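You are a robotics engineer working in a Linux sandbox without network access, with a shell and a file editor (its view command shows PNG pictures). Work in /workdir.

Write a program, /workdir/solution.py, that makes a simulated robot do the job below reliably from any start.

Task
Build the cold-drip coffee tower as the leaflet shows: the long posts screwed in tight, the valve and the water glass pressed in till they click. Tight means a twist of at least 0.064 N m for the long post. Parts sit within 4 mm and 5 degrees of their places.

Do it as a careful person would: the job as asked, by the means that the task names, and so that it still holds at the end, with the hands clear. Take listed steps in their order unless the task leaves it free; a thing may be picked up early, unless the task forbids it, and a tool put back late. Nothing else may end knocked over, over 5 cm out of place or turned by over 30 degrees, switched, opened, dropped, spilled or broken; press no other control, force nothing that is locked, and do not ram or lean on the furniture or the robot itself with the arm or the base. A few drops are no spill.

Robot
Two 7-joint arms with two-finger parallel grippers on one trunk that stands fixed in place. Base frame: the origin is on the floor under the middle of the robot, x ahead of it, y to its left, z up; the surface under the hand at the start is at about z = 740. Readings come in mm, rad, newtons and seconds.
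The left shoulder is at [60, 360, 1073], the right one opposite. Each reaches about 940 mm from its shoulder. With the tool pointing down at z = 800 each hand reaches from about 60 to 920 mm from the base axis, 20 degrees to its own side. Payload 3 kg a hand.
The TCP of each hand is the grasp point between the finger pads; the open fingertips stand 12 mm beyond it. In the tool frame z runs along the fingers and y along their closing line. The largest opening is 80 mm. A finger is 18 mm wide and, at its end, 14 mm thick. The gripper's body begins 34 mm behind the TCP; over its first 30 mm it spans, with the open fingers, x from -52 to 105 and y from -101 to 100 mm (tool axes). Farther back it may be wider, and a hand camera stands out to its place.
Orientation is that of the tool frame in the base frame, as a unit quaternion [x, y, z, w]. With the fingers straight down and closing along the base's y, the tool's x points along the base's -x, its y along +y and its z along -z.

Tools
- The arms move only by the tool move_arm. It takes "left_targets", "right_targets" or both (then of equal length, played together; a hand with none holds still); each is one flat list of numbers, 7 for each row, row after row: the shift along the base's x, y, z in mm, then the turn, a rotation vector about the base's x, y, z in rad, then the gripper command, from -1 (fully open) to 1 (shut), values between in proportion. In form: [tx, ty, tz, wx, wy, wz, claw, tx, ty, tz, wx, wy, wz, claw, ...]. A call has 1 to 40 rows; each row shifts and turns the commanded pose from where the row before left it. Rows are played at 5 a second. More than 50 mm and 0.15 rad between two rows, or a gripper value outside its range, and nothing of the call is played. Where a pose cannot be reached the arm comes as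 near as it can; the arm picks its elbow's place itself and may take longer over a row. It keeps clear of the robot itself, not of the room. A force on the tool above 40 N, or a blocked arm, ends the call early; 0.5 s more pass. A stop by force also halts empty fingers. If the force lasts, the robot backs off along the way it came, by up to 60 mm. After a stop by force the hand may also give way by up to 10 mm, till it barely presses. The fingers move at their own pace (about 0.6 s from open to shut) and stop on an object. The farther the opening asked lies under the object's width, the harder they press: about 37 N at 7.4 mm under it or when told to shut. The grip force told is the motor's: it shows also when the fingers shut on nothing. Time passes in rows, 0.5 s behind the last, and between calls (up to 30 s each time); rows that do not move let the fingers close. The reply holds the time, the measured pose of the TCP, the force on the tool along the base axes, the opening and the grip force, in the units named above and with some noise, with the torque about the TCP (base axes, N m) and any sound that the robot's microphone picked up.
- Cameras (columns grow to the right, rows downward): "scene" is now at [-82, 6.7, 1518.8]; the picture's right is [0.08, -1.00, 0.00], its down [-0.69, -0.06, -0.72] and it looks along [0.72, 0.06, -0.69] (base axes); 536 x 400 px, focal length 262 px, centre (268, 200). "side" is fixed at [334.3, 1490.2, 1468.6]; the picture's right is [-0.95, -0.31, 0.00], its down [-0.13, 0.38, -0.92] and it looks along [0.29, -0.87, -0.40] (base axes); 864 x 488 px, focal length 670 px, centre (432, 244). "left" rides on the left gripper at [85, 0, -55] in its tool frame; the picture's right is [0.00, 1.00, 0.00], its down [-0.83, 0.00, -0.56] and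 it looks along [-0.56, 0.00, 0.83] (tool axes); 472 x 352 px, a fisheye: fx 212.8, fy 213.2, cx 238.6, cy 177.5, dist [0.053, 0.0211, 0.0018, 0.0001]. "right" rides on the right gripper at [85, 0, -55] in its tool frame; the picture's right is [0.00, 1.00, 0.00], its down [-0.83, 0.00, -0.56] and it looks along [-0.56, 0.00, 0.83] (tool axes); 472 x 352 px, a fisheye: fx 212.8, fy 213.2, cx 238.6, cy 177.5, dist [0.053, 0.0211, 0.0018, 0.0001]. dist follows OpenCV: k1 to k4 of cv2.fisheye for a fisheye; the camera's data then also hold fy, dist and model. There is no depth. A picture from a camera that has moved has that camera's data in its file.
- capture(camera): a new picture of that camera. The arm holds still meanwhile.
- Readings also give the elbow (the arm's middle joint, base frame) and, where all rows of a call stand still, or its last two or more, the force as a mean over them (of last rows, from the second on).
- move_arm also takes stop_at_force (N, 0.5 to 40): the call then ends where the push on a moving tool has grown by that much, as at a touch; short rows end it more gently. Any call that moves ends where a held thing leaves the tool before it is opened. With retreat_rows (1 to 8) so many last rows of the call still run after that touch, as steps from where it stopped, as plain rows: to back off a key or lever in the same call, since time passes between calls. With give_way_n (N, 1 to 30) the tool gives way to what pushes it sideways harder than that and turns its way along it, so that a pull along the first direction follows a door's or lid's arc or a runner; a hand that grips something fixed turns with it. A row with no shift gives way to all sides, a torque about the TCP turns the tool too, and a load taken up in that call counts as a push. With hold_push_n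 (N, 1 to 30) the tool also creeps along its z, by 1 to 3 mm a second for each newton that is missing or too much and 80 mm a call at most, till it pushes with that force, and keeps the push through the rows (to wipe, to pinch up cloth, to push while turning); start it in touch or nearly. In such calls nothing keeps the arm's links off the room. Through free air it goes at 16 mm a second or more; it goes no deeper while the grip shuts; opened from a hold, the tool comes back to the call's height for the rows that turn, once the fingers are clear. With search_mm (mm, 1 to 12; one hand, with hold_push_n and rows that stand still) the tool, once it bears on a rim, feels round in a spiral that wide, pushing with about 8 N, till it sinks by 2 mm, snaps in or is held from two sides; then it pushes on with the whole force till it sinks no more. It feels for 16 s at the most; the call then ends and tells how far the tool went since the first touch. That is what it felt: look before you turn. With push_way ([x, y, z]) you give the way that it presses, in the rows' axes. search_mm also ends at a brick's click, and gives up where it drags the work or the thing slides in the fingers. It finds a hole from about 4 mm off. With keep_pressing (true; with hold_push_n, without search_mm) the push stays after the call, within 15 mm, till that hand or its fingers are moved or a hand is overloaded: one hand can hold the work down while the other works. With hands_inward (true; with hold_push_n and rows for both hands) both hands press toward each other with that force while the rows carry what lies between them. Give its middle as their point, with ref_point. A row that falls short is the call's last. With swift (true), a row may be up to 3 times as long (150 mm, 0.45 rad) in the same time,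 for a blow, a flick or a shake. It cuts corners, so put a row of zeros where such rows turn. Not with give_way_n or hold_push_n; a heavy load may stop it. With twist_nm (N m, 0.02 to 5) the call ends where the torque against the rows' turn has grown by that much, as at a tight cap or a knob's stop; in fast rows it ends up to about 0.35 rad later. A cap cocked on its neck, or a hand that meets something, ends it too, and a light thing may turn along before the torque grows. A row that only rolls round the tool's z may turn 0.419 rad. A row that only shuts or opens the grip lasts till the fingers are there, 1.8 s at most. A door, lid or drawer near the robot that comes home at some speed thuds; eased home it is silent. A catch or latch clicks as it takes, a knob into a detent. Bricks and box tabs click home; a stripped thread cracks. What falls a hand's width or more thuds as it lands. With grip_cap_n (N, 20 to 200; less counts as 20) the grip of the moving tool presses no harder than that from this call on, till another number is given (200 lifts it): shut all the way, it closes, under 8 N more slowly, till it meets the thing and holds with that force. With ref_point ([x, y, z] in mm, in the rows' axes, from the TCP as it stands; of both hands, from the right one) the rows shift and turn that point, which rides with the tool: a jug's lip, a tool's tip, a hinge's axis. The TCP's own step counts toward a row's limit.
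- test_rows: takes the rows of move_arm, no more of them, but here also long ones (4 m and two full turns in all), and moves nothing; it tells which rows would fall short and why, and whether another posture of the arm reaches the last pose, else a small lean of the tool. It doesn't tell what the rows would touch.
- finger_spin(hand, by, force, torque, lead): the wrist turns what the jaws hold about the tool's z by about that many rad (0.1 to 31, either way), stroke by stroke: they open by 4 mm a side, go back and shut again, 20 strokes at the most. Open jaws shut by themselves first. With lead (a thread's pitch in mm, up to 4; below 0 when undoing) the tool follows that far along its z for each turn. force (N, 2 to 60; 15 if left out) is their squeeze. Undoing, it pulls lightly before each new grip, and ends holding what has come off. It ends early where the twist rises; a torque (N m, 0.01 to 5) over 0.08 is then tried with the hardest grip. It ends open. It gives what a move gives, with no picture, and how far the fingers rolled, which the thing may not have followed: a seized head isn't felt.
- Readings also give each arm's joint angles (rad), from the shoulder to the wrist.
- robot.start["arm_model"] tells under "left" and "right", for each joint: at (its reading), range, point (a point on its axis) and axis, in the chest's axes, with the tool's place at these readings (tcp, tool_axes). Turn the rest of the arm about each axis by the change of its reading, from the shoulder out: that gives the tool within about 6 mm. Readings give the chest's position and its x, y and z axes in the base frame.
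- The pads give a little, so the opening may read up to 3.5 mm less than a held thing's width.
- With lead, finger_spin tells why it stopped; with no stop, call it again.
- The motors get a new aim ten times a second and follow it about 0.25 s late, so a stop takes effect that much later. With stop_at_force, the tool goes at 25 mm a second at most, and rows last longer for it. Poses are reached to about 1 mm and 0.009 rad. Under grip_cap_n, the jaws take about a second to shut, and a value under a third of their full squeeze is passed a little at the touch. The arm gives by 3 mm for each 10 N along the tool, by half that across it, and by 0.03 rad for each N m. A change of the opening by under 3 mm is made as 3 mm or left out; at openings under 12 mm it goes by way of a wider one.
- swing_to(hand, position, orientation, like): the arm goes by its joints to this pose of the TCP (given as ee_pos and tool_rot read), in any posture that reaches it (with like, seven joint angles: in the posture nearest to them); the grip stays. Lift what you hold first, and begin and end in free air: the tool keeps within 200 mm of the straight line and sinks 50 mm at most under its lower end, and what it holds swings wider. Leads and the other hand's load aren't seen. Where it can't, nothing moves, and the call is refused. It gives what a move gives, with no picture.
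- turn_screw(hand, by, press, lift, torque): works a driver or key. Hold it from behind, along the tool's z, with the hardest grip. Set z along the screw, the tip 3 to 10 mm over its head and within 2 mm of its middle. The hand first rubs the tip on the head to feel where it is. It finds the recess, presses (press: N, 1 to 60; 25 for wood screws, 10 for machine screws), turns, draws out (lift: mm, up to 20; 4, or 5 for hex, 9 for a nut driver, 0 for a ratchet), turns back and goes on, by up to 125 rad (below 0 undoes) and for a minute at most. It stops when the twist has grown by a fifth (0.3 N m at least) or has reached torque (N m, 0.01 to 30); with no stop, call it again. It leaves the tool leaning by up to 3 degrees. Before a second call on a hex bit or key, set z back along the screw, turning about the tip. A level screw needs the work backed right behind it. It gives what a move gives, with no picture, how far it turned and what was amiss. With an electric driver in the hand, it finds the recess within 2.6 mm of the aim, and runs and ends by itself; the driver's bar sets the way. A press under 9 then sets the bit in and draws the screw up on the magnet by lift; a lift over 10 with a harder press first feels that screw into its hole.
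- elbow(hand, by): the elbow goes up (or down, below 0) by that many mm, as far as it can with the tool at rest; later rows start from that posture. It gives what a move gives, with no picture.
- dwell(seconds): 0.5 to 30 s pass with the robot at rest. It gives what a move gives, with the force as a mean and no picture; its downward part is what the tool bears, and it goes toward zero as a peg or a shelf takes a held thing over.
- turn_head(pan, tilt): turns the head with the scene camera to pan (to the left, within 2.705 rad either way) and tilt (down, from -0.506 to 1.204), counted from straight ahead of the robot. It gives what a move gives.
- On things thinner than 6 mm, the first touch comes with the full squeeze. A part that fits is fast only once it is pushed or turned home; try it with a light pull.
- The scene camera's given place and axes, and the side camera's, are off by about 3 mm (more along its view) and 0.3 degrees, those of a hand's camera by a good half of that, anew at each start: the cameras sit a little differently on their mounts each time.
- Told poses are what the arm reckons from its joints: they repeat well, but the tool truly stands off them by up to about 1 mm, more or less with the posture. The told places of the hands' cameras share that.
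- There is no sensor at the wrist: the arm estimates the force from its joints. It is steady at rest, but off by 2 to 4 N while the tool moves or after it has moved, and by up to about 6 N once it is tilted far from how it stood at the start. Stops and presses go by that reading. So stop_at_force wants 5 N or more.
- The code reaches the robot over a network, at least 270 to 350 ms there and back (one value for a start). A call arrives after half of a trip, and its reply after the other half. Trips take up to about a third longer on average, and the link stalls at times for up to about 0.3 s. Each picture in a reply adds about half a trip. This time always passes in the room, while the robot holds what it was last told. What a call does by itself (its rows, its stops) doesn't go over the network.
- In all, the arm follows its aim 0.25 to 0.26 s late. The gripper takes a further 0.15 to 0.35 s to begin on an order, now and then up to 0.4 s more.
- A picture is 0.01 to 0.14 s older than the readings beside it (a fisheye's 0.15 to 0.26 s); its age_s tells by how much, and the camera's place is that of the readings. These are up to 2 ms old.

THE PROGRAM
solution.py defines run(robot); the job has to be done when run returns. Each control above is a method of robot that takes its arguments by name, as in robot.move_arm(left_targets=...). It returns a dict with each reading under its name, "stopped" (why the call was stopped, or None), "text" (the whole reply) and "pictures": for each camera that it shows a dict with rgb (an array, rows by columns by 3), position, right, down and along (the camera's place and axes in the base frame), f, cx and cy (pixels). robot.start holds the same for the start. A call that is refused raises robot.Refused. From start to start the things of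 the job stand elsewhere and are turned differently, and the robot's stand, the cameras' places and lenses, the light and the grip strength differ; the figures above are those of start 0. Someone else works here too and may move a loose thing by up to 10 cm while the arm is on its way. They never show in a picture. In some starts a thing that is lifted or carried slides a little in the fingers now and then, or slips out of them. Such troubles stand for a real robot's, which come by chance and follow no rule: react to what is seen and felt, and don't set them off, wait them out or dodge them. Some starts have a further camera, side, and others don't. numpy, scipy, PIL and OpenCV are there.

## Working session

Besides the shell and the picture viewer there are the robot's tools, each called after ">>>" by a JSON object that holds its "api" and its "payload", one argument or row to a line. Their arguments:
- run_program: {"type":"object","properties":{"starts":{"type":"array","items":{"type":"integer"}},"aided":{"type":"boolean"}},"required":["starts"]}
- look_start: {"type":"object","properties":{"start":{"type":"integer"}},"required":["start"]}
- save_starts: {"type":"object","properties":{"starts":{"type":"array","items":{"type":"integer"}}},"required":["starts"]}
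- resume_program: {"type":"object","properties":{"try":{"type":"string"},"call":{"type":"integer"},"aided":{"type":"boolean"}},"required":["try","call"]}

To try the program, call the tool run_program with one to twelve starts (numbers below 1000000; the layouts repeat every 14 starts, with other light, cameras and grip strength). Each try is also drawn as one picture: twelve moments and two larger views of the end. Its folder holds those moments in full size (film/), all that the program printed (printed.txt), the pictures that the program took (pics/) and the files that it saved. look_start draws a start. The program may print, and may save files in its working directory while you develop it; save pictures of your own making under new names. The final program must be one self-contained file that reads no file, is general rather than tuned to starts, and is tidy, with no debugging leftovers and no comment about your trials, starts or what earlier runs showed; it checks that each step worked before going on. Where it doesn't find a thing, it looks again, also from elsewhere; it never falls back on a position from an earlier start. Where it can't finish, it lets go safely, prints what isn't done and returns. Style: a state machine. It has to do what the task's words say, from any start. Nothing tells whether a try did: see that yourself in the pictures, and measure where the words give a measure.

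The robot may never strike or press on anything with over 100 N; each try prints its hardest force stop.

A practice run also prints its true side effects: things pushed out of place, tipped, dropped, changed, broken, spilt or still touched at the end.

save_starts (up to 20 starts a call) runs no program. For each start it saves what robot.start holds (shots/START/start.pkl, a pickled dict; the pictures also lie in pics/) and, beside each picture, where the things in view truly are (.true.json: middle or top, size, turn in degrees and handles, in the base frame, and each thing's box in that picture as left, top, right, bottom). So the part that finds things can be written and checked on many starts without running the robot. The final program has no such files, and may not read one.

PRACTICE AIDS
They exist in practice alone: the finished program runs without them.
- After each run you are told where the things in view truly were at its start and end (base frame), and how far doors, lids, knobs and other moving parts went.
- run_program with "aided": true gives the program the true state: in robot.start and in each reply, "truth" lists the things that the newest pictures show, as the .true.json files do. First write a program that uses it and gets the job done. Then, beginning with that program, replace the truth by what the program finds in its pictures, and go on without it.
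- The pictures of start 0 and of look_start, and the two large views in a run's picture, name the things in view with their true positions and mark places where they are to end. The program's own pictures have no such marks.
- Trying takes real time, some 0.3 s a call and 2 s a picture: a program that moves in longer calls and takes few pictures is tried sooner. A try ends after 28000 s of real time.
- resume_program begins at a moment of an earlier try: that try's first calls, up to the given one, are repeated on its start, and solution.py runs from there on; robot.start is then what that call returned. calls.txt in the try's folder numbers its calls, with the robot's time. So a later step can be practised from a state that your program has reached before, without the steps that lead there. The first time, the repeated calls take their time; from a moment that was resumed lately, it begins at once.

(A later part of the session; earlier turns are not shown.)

View /workdir/v/a.png

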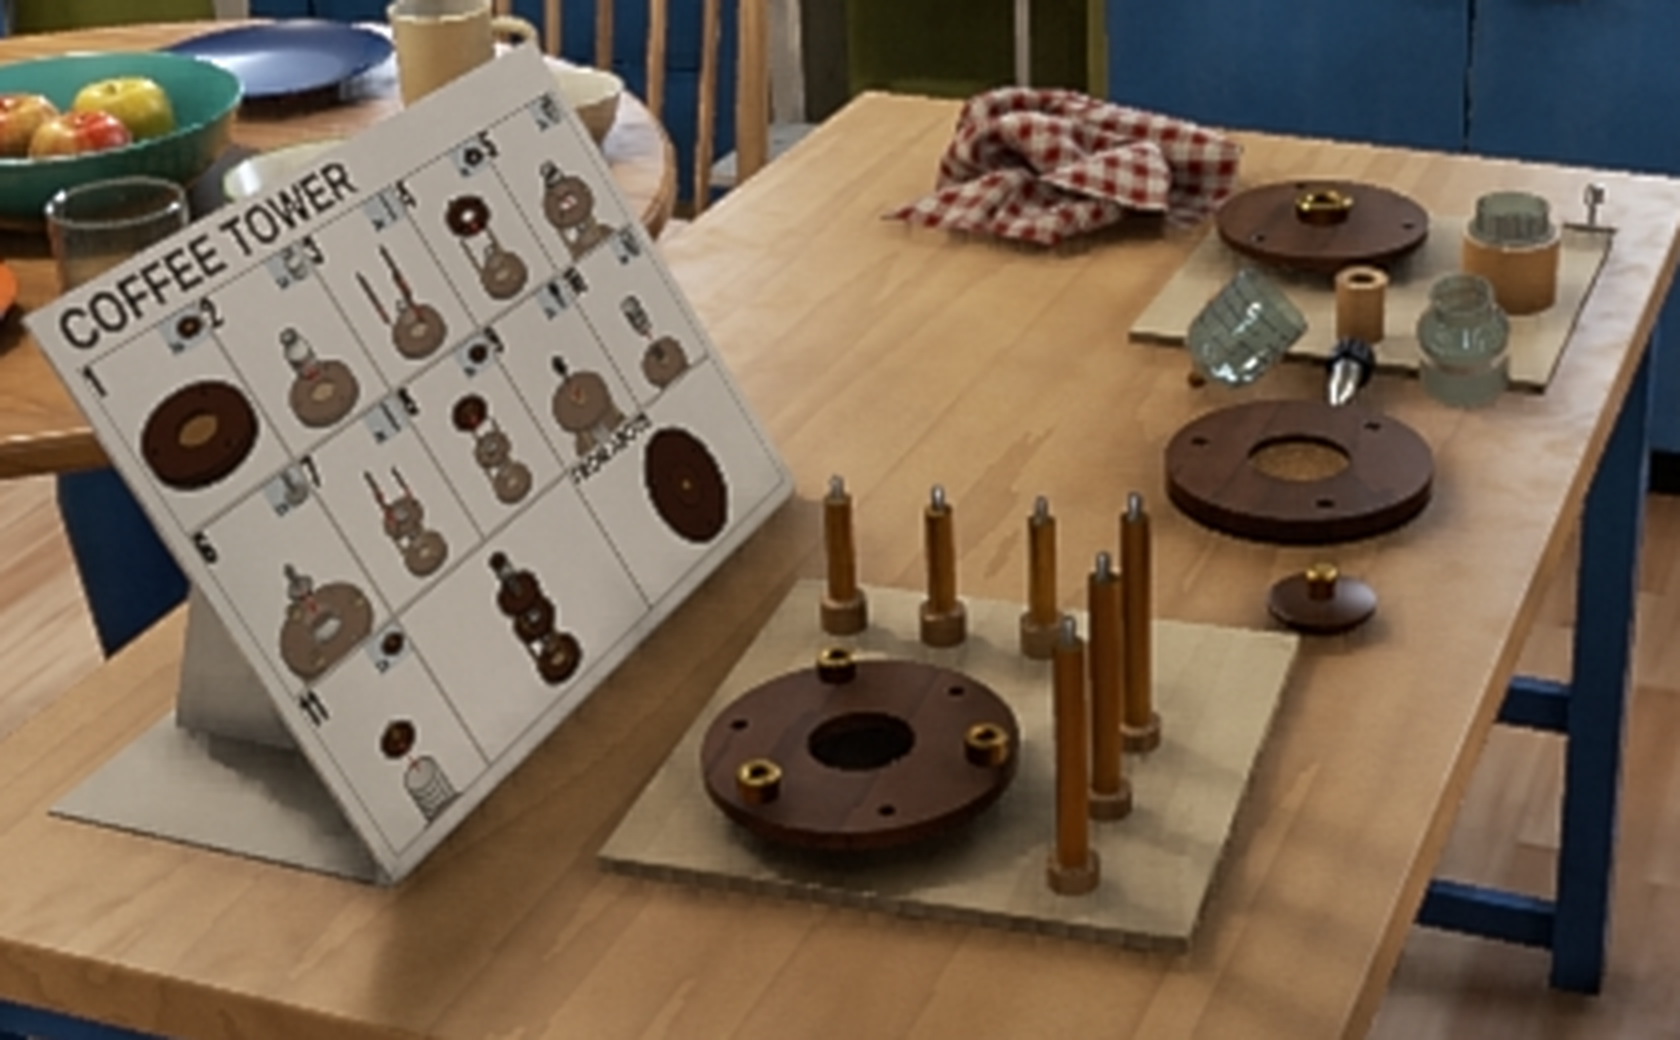

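View /workdir/v/b.png

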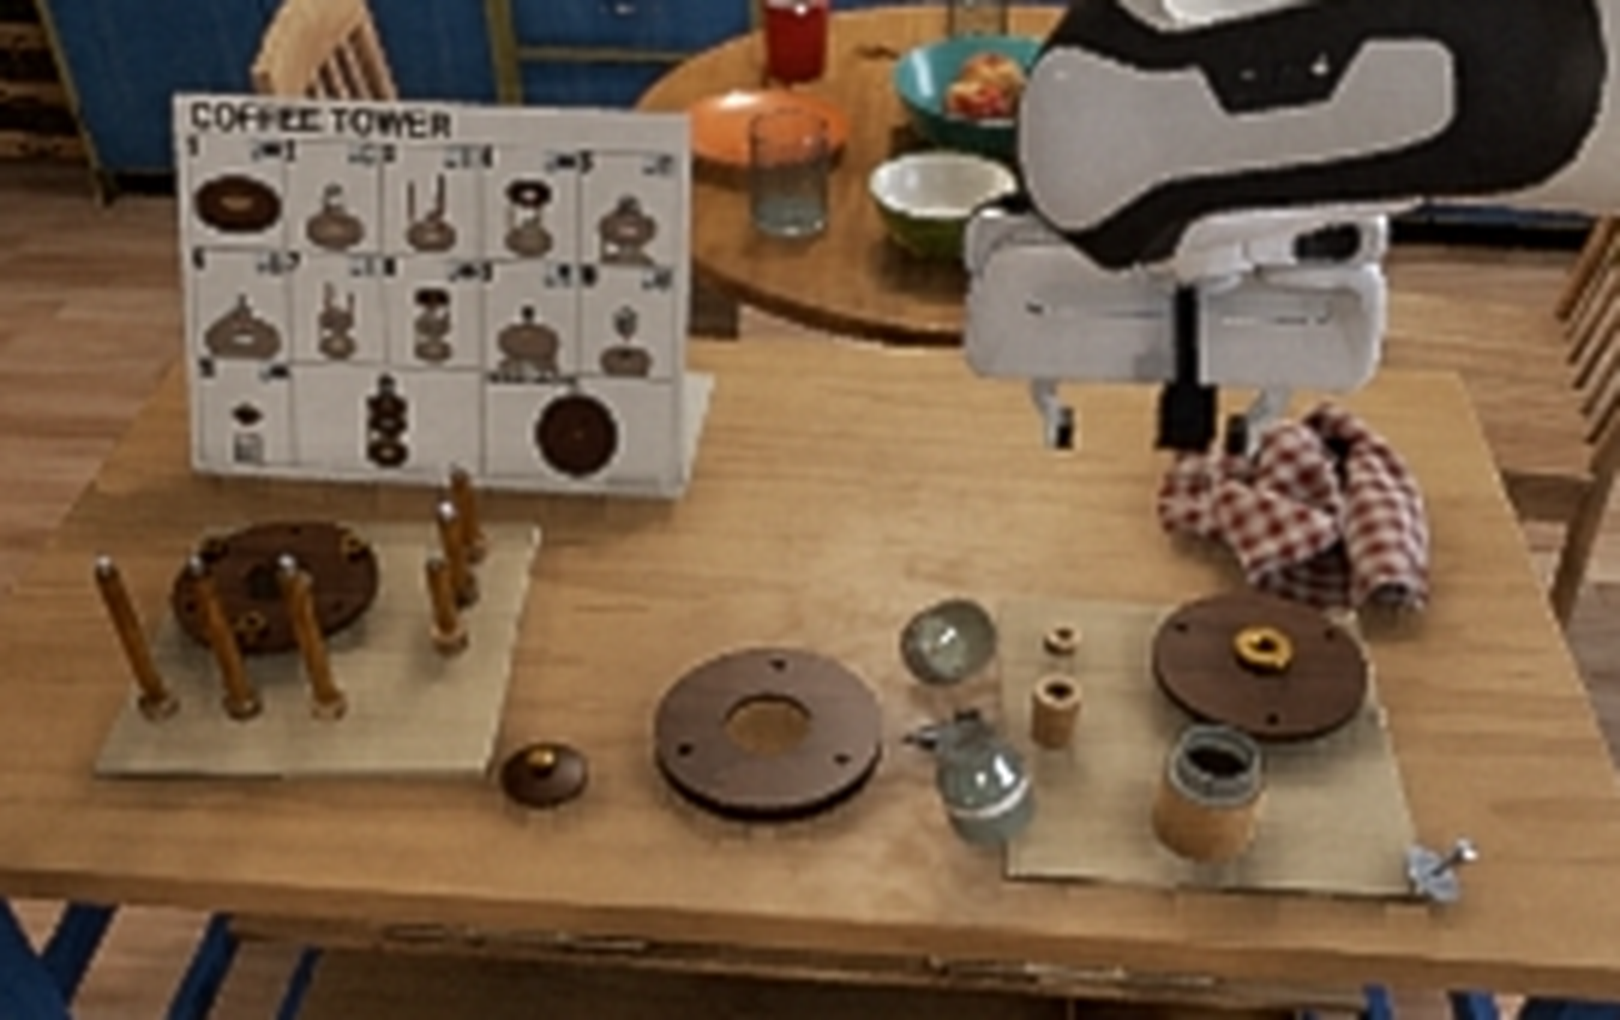

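View /workdir/v/c.png

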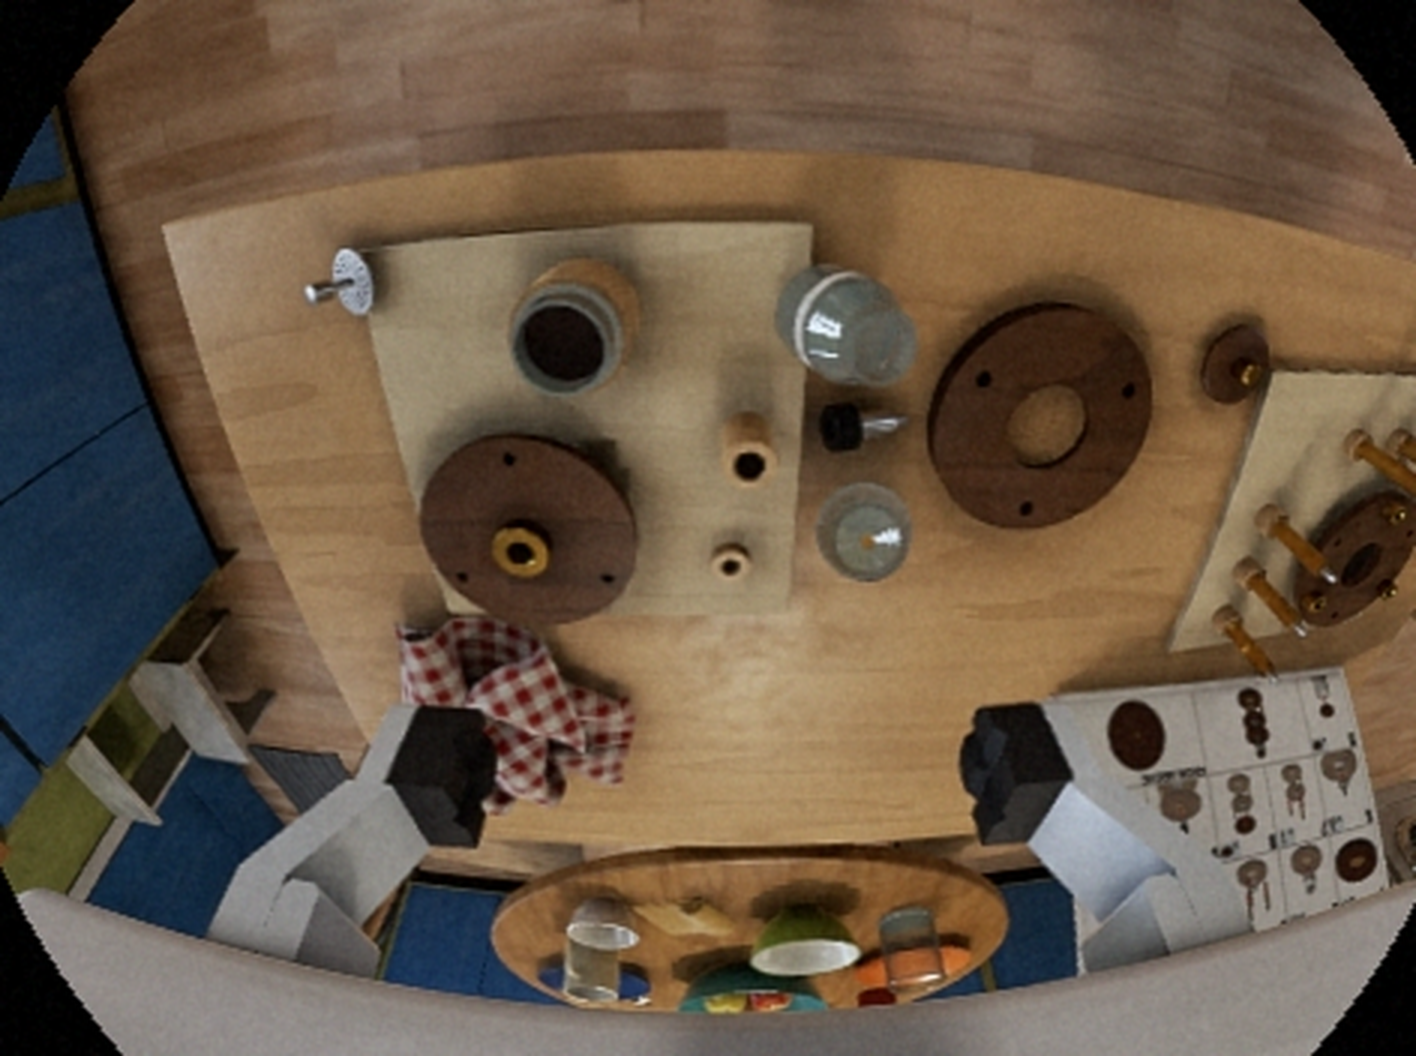

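```bash
cd /workdir; python3 -c "
import json,glob,pickle
for s in range(14):
    T={}
    for c in ['side','scene','right','left']:
        try: d=json.load(open(f'shots/{s}/pics/000_{c}.true.json'))
        except: continue
        for t in d['things']:
            T[(t['name'],tuple(t['centre']))]=t
    st=pickle.load(open(f'shots/{s}/start.pkl','rb'))
    print('---',s,st['left_ee_pos'],st['right_ee_pos'],st['right_tool_rot'],st['chest position'],st['head pan, tilt'],list(st['pictures']))
    for k,t in sorted(T.items()):
        if s>=8 and 'post' not in t['name']: print('  ',t['name'],t['centre'],t['yaw'],t['tilt'])
"
python3 -c "
from PIL import Image
for k in range(2):
    W=Image.new('RGB',(1728,4*400))
    for i in range(7):
        s=k*7+i
        im=Image.open(f'shots/{s}/pics/000_scene.png').crop((120,110,408,243)).resize((864,400),Image.LANCZOS)
        W.paste(im,((i%2)*864,(i//2)*400))
    W.save(f'v/m{k}.png')
"
```

```text
--- 0 [275.5, 719.7, 983.1] [628.7, -105.1, 1062.0] [0.0, 1.0, 0.001, 0.0] [0.1, -0.1, 1072.9] [0.082, 0.764] ['scene', 'right', 'left', 'side']
--- 1 [501.0, 426.7, 993.5] [520.7, -62.0, 987.9] [0.0, 1.0, 0.0, 0.0] [-0.3, -0.0, 1073.1] [0.0, 0.77] ['scene', 'right', 'left', 'side']
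--- 2 [458.4, 309.9, 1069.6] [544.1, -173.9, 1058.9] [0.0, 1.0, 0.0, 0.0] [-0.1, -0.2, 1073.2] [-0.003, 0.764] ['scene', 'right', 'left', 'side']
--- 3 [409.9, 362.2, 1025.5] [582.1, -31.2, 1080.5] [0.002, 1.0, 0.001, 0.0] [0.1, -0.3, 1073.0] [-0.002, 0.796] ['scene', 'right', 'left', 'side']
--- 4 [301.4, 703.5, 1000.0] [674.5, -182.5, 1047.7] [0.0, 1.0, 0.0, 0.0] [0.0, -0.0, 1073.0] [0.033, 0.784] ['scene', 'right', 'left', 'side']
--- 5 [507.7, 302.1, 1062.5] [513.0, -118.9, 1012.9] [0.0, 1.0, 0.0, 0.0] [0.0, -0.0, 1073.0] [0.084, 0.752] ['scene', 'right', 'left', 'side']
--- 6 [451.1, 397.4, 1068.1] [427.8, -562.6, 1049.7] [0.0, 1.0, 0.0, 0.001] [-0.2, -0.1, 1073.0] [0.113, 0.777] ['scene', 'right', 'left', 'side']
--- 7 [534.6, 313.1, 1042.8] [478.8, -80.1, 1052.1] [0.0, 1.0, 0.0, 0.0] [-0.0, -0.1, 1073.0] [0.031, 0.764] ['scene', 'right', 'left', 'side']
--- 8 [575.4, 341.9, 1024.3] [516.9, -112.6, 1019.8] [0.0, 1.0, 0.0, 0.0] [-0.1, 0.1, 1073.0] [0.038, 0.754] ['scene', 'right', 'left', 'side']
   coffee flask [672.0, -202.0, 786.0] -34.0 0
   cup shelf [803.0, 386.0, 773.0] -90.0 0
   drip screen [615.0, -343.0, 767.0] -99.0 0
   drip valve [616.0, -106.0, 752.0] 36.0 75
   grounds cup [676.0, -290.0, 785.0] -102.0 0
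   top shelf [806.0, -372.0, 774.0] -102.0 0
   tower base [737.0, -3.0, 749.0] -90.0 0
   walnut lid [630.0, 232.0, 764.0] -141.0 0
   water glass [915.0, -232.0, 779.0] -163.0 90
--- 9 [299.6, 704.0, 1075.5] [480.4, -65.6, 1001.7] [0.0, 1.0, 0.0, 0.0] [0.1, -0.0, 1072.9] [-0.019, 0.915] ['scene', 'right', 'left', 'side']
   coffee flask [660.0, -149.0, 786.0] -91.0 0
   cup shelf [797.0, 415.0, 773.0] -92.0 0
   drip screen [637.0, -376.0, 763.0] -22.0 24
   drip valve [561.0, -35.0, 752.0] -166.0 75
   glassware board [771.0, -239.0, 769.0] -82.0 0
   grounds cup [577.0, -289.0, 766.0] 82.0 80
   top shelf [832.0, -278.0, 774.0] -82.0 0
   tower base [746.0, 101.0, 749.0] -72.0 0
   walnut lid [591.0, 211.0, 754.0] 118.0 0
   water glass [873.0, -113.0, 779.0] 11.0 90
--- 10 [304.6, 701.4, 1024.7] [634.6, -104.4, 1067.0] [0.0, 1.0, 0.0, 0.0] [0.0, -0.1, 1072.9] [0.07, 0.768] ['scene', 'right', 'left', 'side']
   coffee flask [903.0, -154.0, 786.0] -131.0 0
   cup shelf [759.0, 438.0, 773.0] -88.0 0
   drip screen [603.0, -379.0, 762.0] -140.0 16
   drip valve [812.0, -174.0, 762.0] 30.0 75
   glassware board [769.0, -258.0, 769.0] -93.0 0
   grounds cup [571.0, -225.0, 766.0] 92.0 80
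   top shelf [822.0, -308.0, 774.0] -93.0 0
   tower base [690.0, 67.0, 749.0] -97.0 0
   walnut lid [592.0, 202.0, 754.0] -92.0 0
   water glass [639.0, -84.0, 769.0] 170.0 90
--- 11 [603.5, 348.8, 1081.1] [621.5, -222.4, 1083.6] [0.0, 1.0, 0.0, 0.001] [0.1, 0.0, 1072.9] [0.016, 0.789] ['scene', 'right', 'left', 'side']
   coffee flask [591.0, -180.0, 779.0] -112.0 8
   cup shelf [805.0, 375.0, 773.0] -88.0 0
   drip screen [680.0, -492.0, 757.0] 166.0 0
   drip valve [707.0, -120.0, 751.0] -57.0 75
   glassware board [755.0, -311.0, 769.0] -76.0 0
   grounds cup [676.0, -410.0, 783.0] -87.0 0
   top shelf [820.0, -343.0, 774.0] -76.0 0
   tower base [734.0, -13.0, 749.0] -74.0 0
   walnut lid [720.0, 166.0, 759.0] 101.0 14
   water glass [862.0, -202.0, 778.0] -36.0 92
--- 12 [496.9, 355.1, 1053.3] [601.7, -156.6, 1047.3] [0.001, 1.0, 0.0, 0.0] [0.0, -0.1, 1073.0] [0.112, 0.833] ['scene', 'right', 'left', 'side']
   coffee flask [646.0, -131.0, 786.0] 31.0 0
   cup shelf [799.0, 421.0, 773.0] -91.0 0
   drip screen [635.0, -389.0, 762.0] 85.0 20
   drip valve [776.0, -80.0, 752.0] -68.0 75
   glassware board [740.0, -245.0, 769.0] -94.0 0
   grounds cup [650.0, -235.0, 785.0] -94.0 0
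   top shelf [792.0, -297.0, 774.0] -94.0 0
   tower base [746.0, 50.0, 749.0] -109.0 0
   walnut lid [620.0, 264.0, 764.0] -3.0 0
   water glass [886.0, -136.0, 778.0] -112.0 94
--- 13 [485.1, 398.9, 1042.3] [556.8, -116.6, 1049.1] [0.0, 1.0, 0.0, 0.001] [-0.2, 0.0, 1073.1] [0.059, 0.761] ['scene', 'right', 'left', 'side']
   coffee flask [632.0, -131.0, 786.0] -68.0 0
   cup shelf [810.0, 426.0, 773.0] -92.0 0
   drip screen [720.0, -401.0, 757.0] 74.0 0
   drip valve [698.0, -71.0, 751.0] -78.0 76
   glassware board [762.0, -226.0, 769.0] -92.0 0
   grounds cup [676.0, -314.0, 783.0] -100.0 0
   top shelf [815.0, -276.0, 774.0] -92.0 0
   tower base [778.0, 92.0, 749.0] -110.0 0
   walnut lid [635.0, 297.0, 764.0] -180.0 0
   water glass [852.0, -9.0, 769.0] -87.0 90
```

View /workdir/v/m0.png

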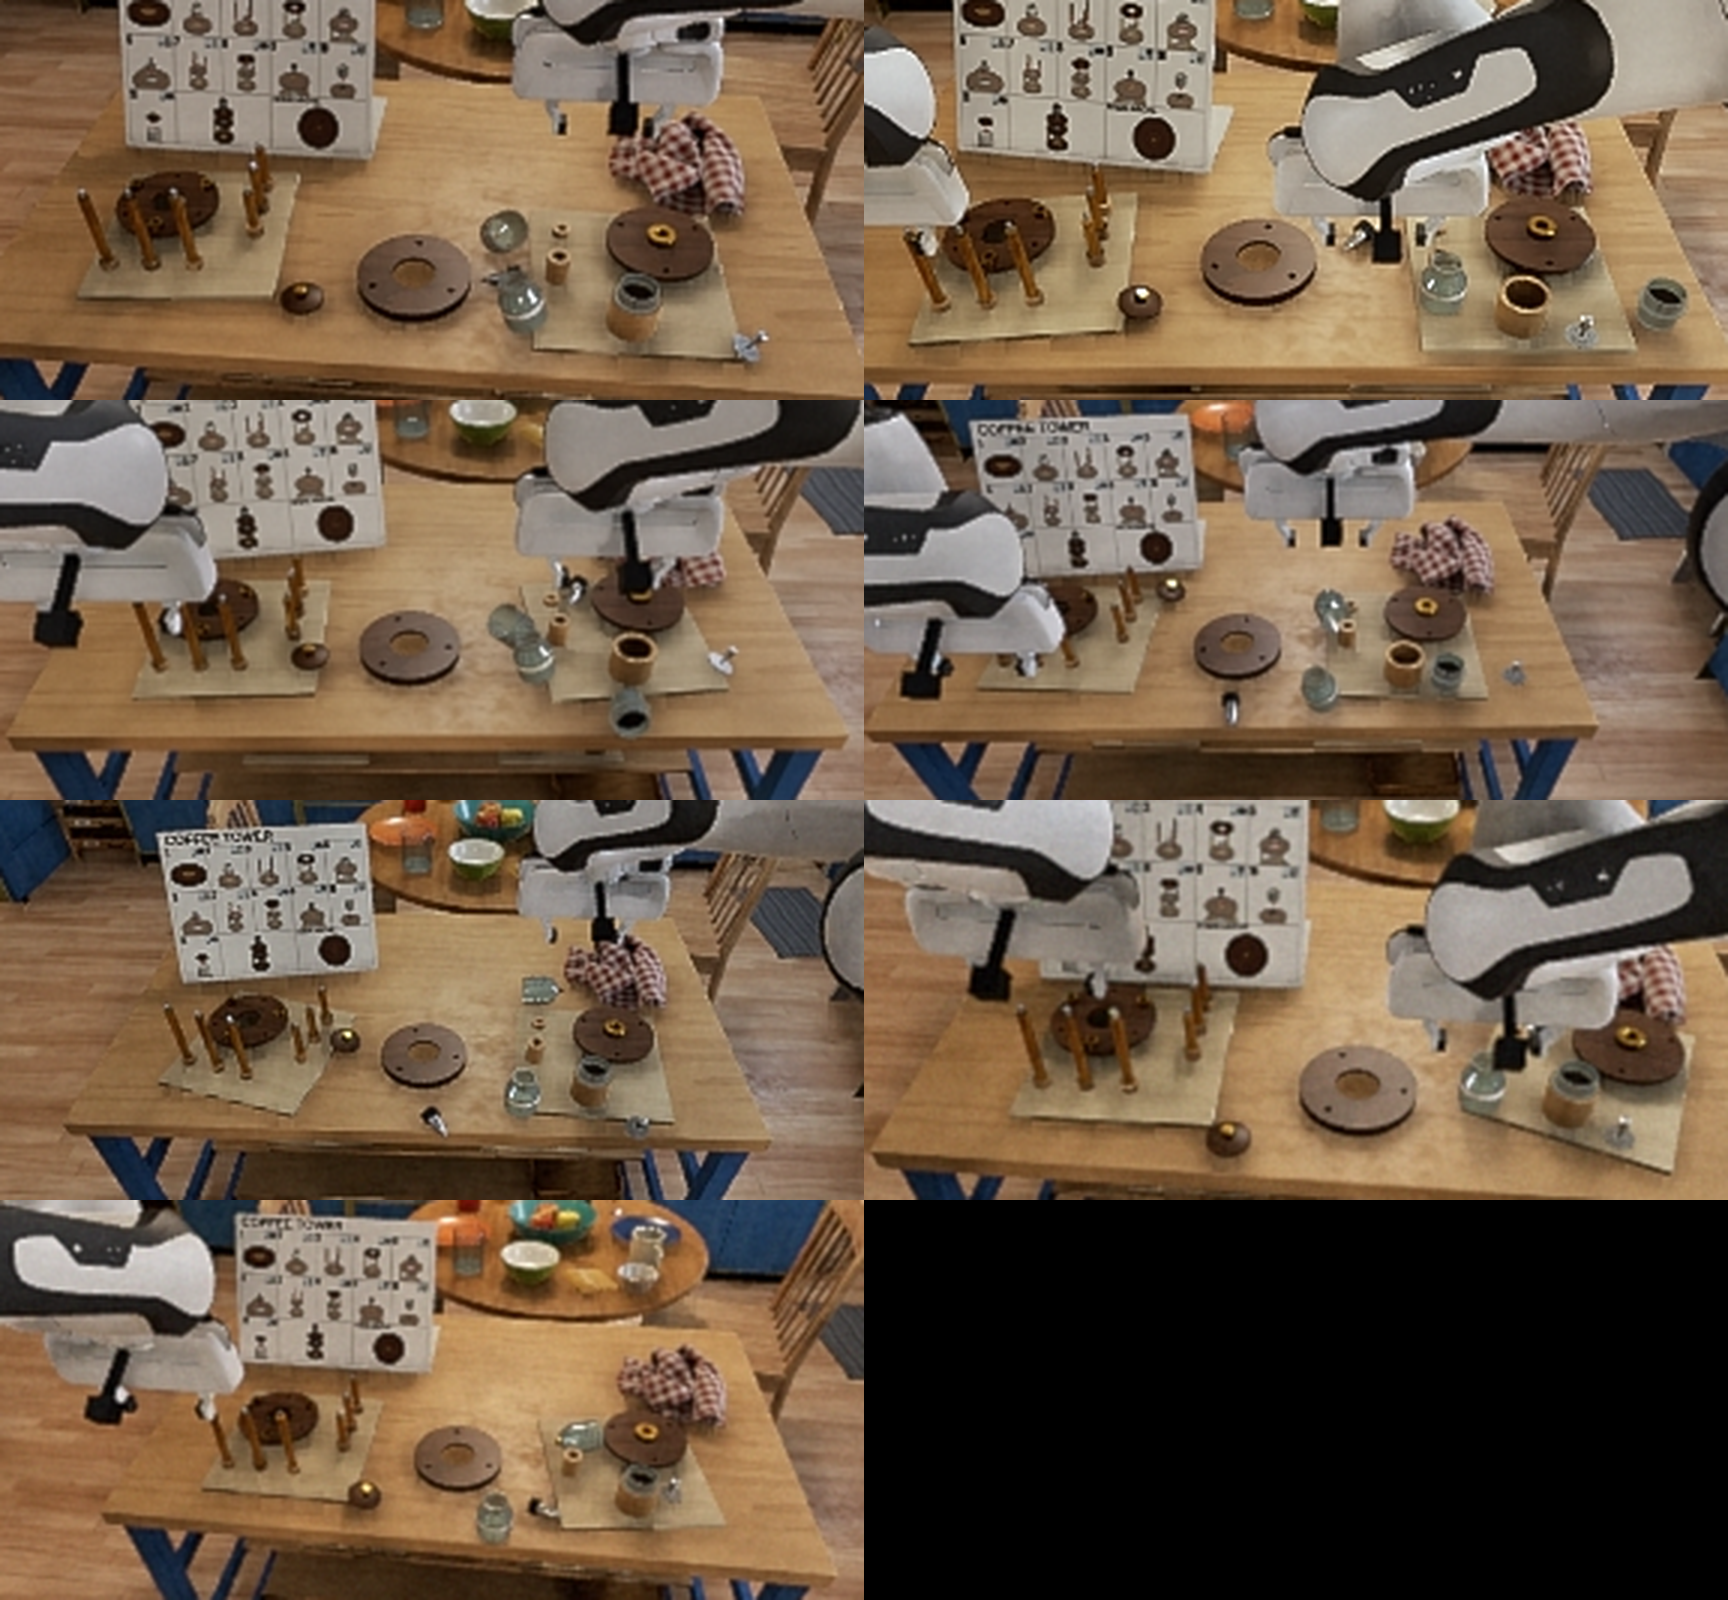

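View /workdir/v/m1.png

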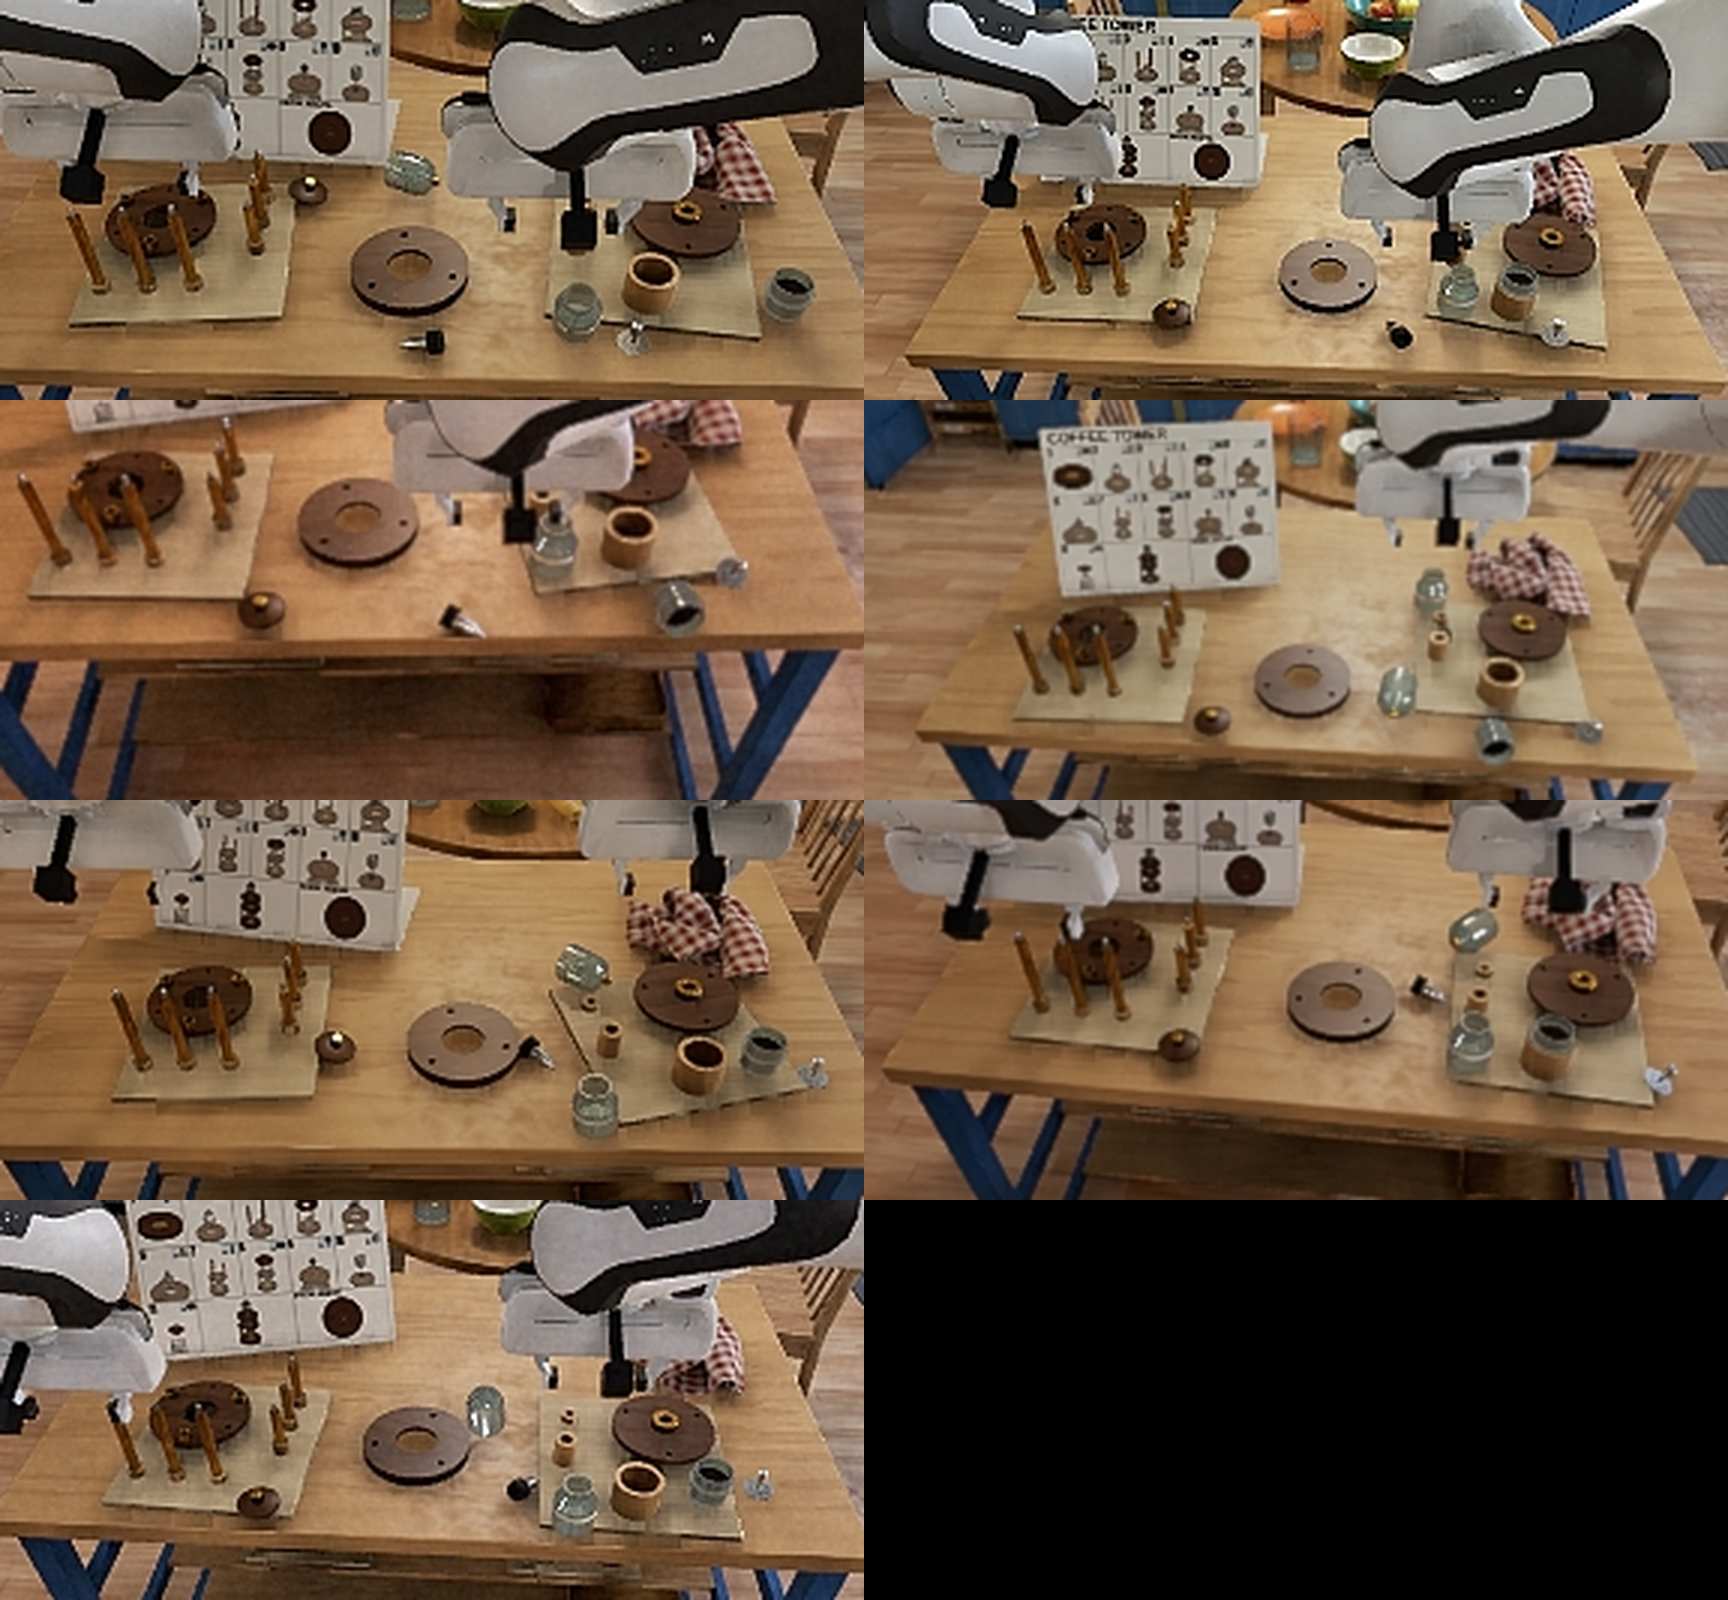

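```bash
cd /workdir; mkdir -p dev; cat > dev/lib0.py <<'EOF'
import numpy as np, math, pickle, time, os
from scipy.spatial.transform import Rotation as Rot
def unit(v):
    v=np.asarray(v,float); return v/np.linalg.norm(v)
DOWN=np.array([[-1.,0,0],[0,1,0],[0,0,-1]])
def Rz(a): return Rot.from_rotvec([0,0,a]).as_matrix()
def RV(v): return Rot.from_rotvec(v).as_matrix()
CAM_P=np.array([85.,0,-55]); CAM_ALONG=unit([-0.5625,0,0.8268]); CAM_RIGHT=np.array([0,1.,0]); CAM_DOWN=np.cross(CAM_ALONG,CAM_RIGHT)
class Bot:
    def __init__(s,robot):
        s.r=robot; s.last=robot.start; s.claw={'left':-1,'right':-1}; s.pics=[]
    def pose(s,h):
        return np.array(s.last[h+'_ee_pos'],float), Rot.from_quat(s.last[h+'_tool_rot']).as_matrix()
    def call(s,name,**k):
        r=getattr(s.r,name)(**k)
        if 'left_ee_pos' in r: s.last=r
        return r
    def rows(s,h,p,R,step=45,ang=0.14,claw=None):
        p0,R0=s.pose(h)
        d=np.asarray(p,float)-p0; w=Rot.from_matrix(R@R0.T).as_rotvec()
        n=max(1,int(math.ceil(max(np.linalg.norm(d)/step,np.linalg.norm(w)/ang))))
        c=s.claw[h] if claw is None else claw
        return [list(d/n)+list(w/n)+[c]]*n
    def go(s,h,p,R,step=45,ang=0.14,claw=None,**k):
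        if claw is not None: s.claw[h]=claw
        rows=s.rows(h,p,R,step,ang)
        for i in range(0,len(rows),40):
            r=s.call('move_arm',**{h+'_targets':[float(x) for row in rows[i:i+40] for x in row]},**k)
            if r['stopped']: print('stopped',r['stopped']); break
        q,Q=s.pose(h)
        e=np.linalg.norm(q-p); a=Rot.from_matrix(Q@R.T).magnitude()
        if e>2 or a>0.02: print('off',h,np.round(p),np.round(q-p,1),round(a,3))
        return r
    def cam_pose(s,target,along,dist,right=(0,1,0)):
        along=unit(along); right=np.asarray(right,float); right=unit(right-along*(right@along)); down=np.cross(along,right)
        R=np.c_[right,down,along]@np.c_[CAM_RIGHT,CAM_DOWN,CAM_ALONG].T
        return np.asarray(target,float)-along*dist-R@CAM_P, R
    def snap(s,cam,tag=''):
        r=s.call('capture',camera=cam); pic=r['pictures'][cam]
        pic=dict(pic); pic['tag']=tag; pic['cam']=cam; pic['truth']=r.get('truth'); pic['read']={k:v for k,v in r.items() if k not in('pictures','truth')}
        s.pics.append(pic); return pic
    def save(s,name='pics.pkl'):
        pickle.dump(s.pics,open(name,'wb'))
EOF
cat > dev/e1.py <<'EOF'
def run(robot):
    b=Bot(robot)
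    print(os.getcwd(), os.listdir('.'), os.path.exists('/workdir/dev/lib0.py'))
    print(robot.start.get('truth'))
    print([x for x in dir(robot) if not x.startswith('__')])
    r=b.go('left',[600,450,1050],DOWN)
    print(r.keys()); print(r['text']); print(r['pictures'].keys())
    for y in (330,450,570):
        for z in (860,960):
            x=1010+(z-860)*0.45
            p,R=b.cam_pose([x,y,z],[0.85,0,-0.5],190)
            b.go('left',p,R)
            pic=b.snap('left','leaf')
    print(pic['read'])
    b.save()
EOF
cat dev/lib0.py dev/e1.py > solution.py
python3 - <<'EOF'
import json,numpy as np
# leaflet corners from scene + side
def ray(c,u,v):
    d=np.array(c['along'])+np.array(c['right'])*(u-c['cx'])/c['f']+np.array(c['down'])*(v-c['cy'])/c['f']; return np.array(c['position']),d/np.linalg.norm(d)
a=json.load(open('shots/0/pics/000_scene.json')); b=json.load(open('shots/0/pics/000_side.json'))
for pa,pb in [((177,95),(25,315)),((690,115),(533,43)),((190,472),(392,882)),((683,495),(793,488))]:
    o1,d1=ray(a,130+pa[0]/6,80+pa[1]/6); o2,d2=ray(b,140+pb[0]/4,160+pb[1]/4)
    t=np.linalg.lstsq(np.c_[d1,-d2],o2-o1,rcond=None)[0]; print(o1+t[0]*d1,o2+t[1]*d2)
EOF
```

```text
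[1134.02584837  633.14326325 1006.0962121 ] [1135.85015759  632.77498172 1009.97310893]
[1131.08678656  215.66209901 1005.32973124] [1132.15023921  215.45053825 1007.75606876]
[980.29703005 638.1555264  746.70199221] [984.79857807 637.10643963 752.03749289]
[983.90138651 215.96613246 745.09678096] [986.08217724 215.4601138  747.96430852]
```

```bash
cd /workdir; sed -i 's/x=1010+(z-860)\*0.45/x=985+(z-747)*0.57/; s/for z in (860,960)/for z in (840,930)/; s/for y in (330,450,570)/for y in (290,380,470,560)/; s/\[0.85,0,-0.5\],190/[0.8,0,-0.6],150/' dev/e1.py; cat dev/lib0.py dev/e1.py > solution.py
```

```text
(no output)
```

>>> {"api": "run_program", "payload": {
  "starts": [0],
  "aided": true
}}

```text
start 0: the program ran to its end; ended at 18 s after 17 calls; force stops 0; side effects: none; picture: runs/002_start0/film.png
truly, at the start (base frame, mm): tower base middle [706.0, 111.0, 749.0], turned -90.0 degrees; cup shelf middle [816.0, 497.0, 773.0], turned -85.0 degrees; top shelf middle [785.0, -235.0, 774.0], turned -90.0 degrees; short post middle [776.0, 354.0, 795.0], turned -85.0 degrees; short post middle [831.0, 359.0, 795.0], turned -85.0 degrees; short post middle [886.0, 364.0, 795.0], turned -85.0 degrees; coffee flask middle [640.0, -36.0, 782.0], turned 27.0 degrees; grounds cup middle [640.0, -183.0, 785.0], turned -90.0 degrees; drip screen middle [609.0, -334.0, 764.0], turned 106.0 degrees; walnut lid middle [652.0, 259.0, 754.0], turned 118.0 degrees; long post middle [692.0, 542.0, 819.0], turned -85.0 degrees; long post middle [697.0, 483.0, 819.0], turned -85.0 degrees; long post middle [702.0, 423.0, 819.0], turned -85.0 degrees; drip valve middle [710.0, -11.0, 752.0], turned 164.0 degrees; water glass middle [783.0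, -8.0, 771.0], turned 104.0 degrees; glassware board middle [730.0, -188.0, 769.0], turned -90.0 degrees
truly, at the end (base frame, mm): tower base middle [706.0, 111.0, 749.0], turned -90.0 degrees; cup shelf middle [816.0, 497.0, 773.0], turned -85.0 degrees; top shelf middle [785.0, -235.0, 774.0], turned -90.0 degrees; short post middle [776.0, 354.0, 795.0], turned -85.0 degrees; short post middle [831.0, 359.0, 795.0], turned -85.0 degrees; short post middle [886.0, 364.0, 795.0], turned -85.0 degrees; coffee flask middle [640.0, -36.0, 782.0], turned 27.0 degrees; grounds cup middle [640.0, -183.0, 785.0], turned -90.0 degrees; drip screen middle [609.0, -334.0, 764.0], turned 106.0 degrees; walnut lid middle [652.0, 259.0, 754.0], turned 118.0 degrees; long post middle [692.0, 542.0, 819.0], turned -85.0 degrees; long post middle [697.0, 483.0, 819.0], turned -85.0 degrees; long post middle [702.0, 423.0, 819.0], turned -85.0 degrees; drip valve middle [710.0, -11.0, 752.0], turned 164.0 degrees; water glass middle [783.0, -8.0, 771.0], turned 104.0 degrees; coffee tower leaflet middle [1083.0, 422.0, 873.0], turned -90.0 degrees
: [697.0, 483.0, 819.0], 'size': [15.0, 15.0, 136.0], 'yaw': -85.0, 'tilt': 0, 'foot_top_z': [751.0, 887.0]}, {'name': 'long post', 'centre': [702.0, 423.0, 819.0], 'size': [15.0, 15.0, 136.0], 'yaw': -85.0, 'tilt': 0, 'foot_top_z': [751.0, 887.0]}, {'name': 'drip valve', 'centre': [710.0, -11.0, 752.0], 'size': [30.0, 30.0, 56.0], 'yaw': 164.0, 'tilt': 75, 'foot_top_z': [724.0, 779.0]}, {'name': 'water glass', 'centre': [783.0, -8.0, 771.0], 'size': [58.0, 58.0, 79.0], 'yaw': 104.0, 'tilt': 43, 'foot_top_z': [719.0, 824.0]}, {'name': 'glassware board', 'centre': [730.0, -188.0, 769.0], 'size': [270.0, 280.0, 58.0], 'yaw': -90.0, 'tilt':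 0, 'foot_top_z': [740.0, 798.0]}]
['Refused', '_answer', '_n', 'start']
dict_keys(['stopped', 'text', 'time', 'left_ee_pos', 'left_tool_rot', 'left_contact_force', 'left_moment', 'left_finger_gap', 'left_grip_force', 'left_joint angles', 'left_elbow', 'right_ee_pos', 'right_tool_rot', 'right_contact_force', 'right_moment', 'right_finger_gap', 'right_grip_force', 'right_joint angles', 'right_elbow', "left joints allow a turn about the tool's z of", 'chest position', 'chest axes', 'head pan, tilt', 'truth', 'pictures'])
time: 3.5
left_ee_pos: [600.6, 450.8, 1050.2]
left_tool_rot: [0.0, 1.0, 0.0, -0.001]
left_contact_force: [-0.6, -0.7, -0.4]
left_moment: [0.08, -0.01, 0.28]
left_finger_gap: 80.1
left_grip_force: 0.0
left_joint angles: [-0.653, 0.026, 0.489, 2.096, -0.014, 1.025, -0.157]
left_elbow: [148.0, 378.1, 1386.8]
right_ee_pos: [628.7, -105.2, 1062.0]
right_tool_rot: [0.0, 1.0, 0.001, 0.0]
right_contact_force: [-0.7, -1.6, 0.5]
right_moment: [0.26, -0.02, 0.0]
right_finger_gap: 80.1
right_grip_force: 0.0
right_joint angles: [0.326, 0.234, 0.103, 1.785, -0.026, 1.122, 0.438]
right_elbow: [201.8, -303.1, 1360.9]
left joints allow a turn about the tool's z of: [3.491, -2.094]
chest position: [0.1, -0.1, 1072.9]
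chest axes: [[1.0, 0.0, 0.0], [0.0, 1.0, 0.0], [0.0, 0.0, 1.0]]
head pan, tilt: [0.082, 0.764]
dict_keys([])
off left [1016.  290.  906.] [-102.3   39.6   34.2] 0.079
off left [1068.  290.  996.] [-153.6   38.   -56.6] 0.077
off left [1016.  380.  906.] [-101.9  -51.3   34.2] 0.075
off left [1068.  380.  996.] [-153.1  -50.4  -56.1] 0.077
off left [1016.  470.  906.] [-101.3 -138.4   33.8] 0.075
off left [1068.  470.  996.] [-152.1 -137.2  -56.3] 0.071
off left [1016.  560.  906.] [-100.5 -223.9   33.3] 0.071
off left [1068.  560.  996.] [-151.8 -222.7  -56. ] 0.069
{'stopped': None, 'text': 'taken', 'taken': ''}
```

```bash
cd /workdir; ls -R runs/002_start0 | head -60; head -c 600 runs/002_start0/printed.txt; cat runs/002_start0/calls.txt | cut -c1-200; ls
```

```text
runs/002_start0:
calls.txt
film
film.png
pics
pics.pkl
printed.txt
solution.py

runs/002_start0/film:
00_0s.png
01_0s.png
02_7s.png
03_7s.png
04_7s.png
05_12s.png
06_12s.png
07_18s.png
08_18s.png
09_18s.png
10_18s.png
11_18s.png

runs/002_start0/pics:
000_left.json
000_left.png
000_right.json
000_right.png
000_scene.json
000_scene.png
000_side.json
000_side.png
004_left.json
004_left.png
006_left.json
006_left.png
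008_left.json
008_left.png
011_left.json
011_left.png
013_left.json
013_left.png
015_left.json
015_left.png
017_left.json
017_left.png
020_left.json
020_left.png
/workdir/runs/002_start0 ['.link', 'solution.py', 'printed.txt', 'pics'] True
[{'name': 'tower base', 'centre': [706.0, 111.0, 749.0], 'size': [160.0, 160.0, 18.0], 'yaw': -90.0, 'tilt': 0, 'foot_top_z': [740.0, 758.0]}, {'name': 'cup shelf', 'centre': [816.0, 497.0, 773.0], 'size': [151.0, 152.0, 22.0], 'yaw': -85.0, 'tilt': 0, 'foot_top_z': [762.0, 784.0]}, {'name': 'top shelf', 'centre': [785.0, -235.0, 774.0], 'size': [151.0, 152.0, 24.0], 'yaw': -90.0, 'tilt': 0, 'foot_top_z': [762.0, 786.0]}, {'name': 'short post', 'centre': [776.0, 354.0, 795.0], 'size': [15.0, 15.0, 88.0], 'yaw': -85.01 3.5 s move_arm
2 6.5 s move_arm
3 6.8 s capture
4 8.9 s move_arm
5 9.2 s capture
6 10.3 s move_arm
7 10.6 s capture
8 11.8 s move_arm
9 12.1 s capture
10 13.4 s move_arm
11 13.7 s capture
12 14.8 s move_arm
13 15.1 s capture
14 16.2 s move_arm
15 16.5 s capture
16 17.6 s move_arm
17 17.9 s capture
dev
pics
runs
shots
solution.py
start0
v
```

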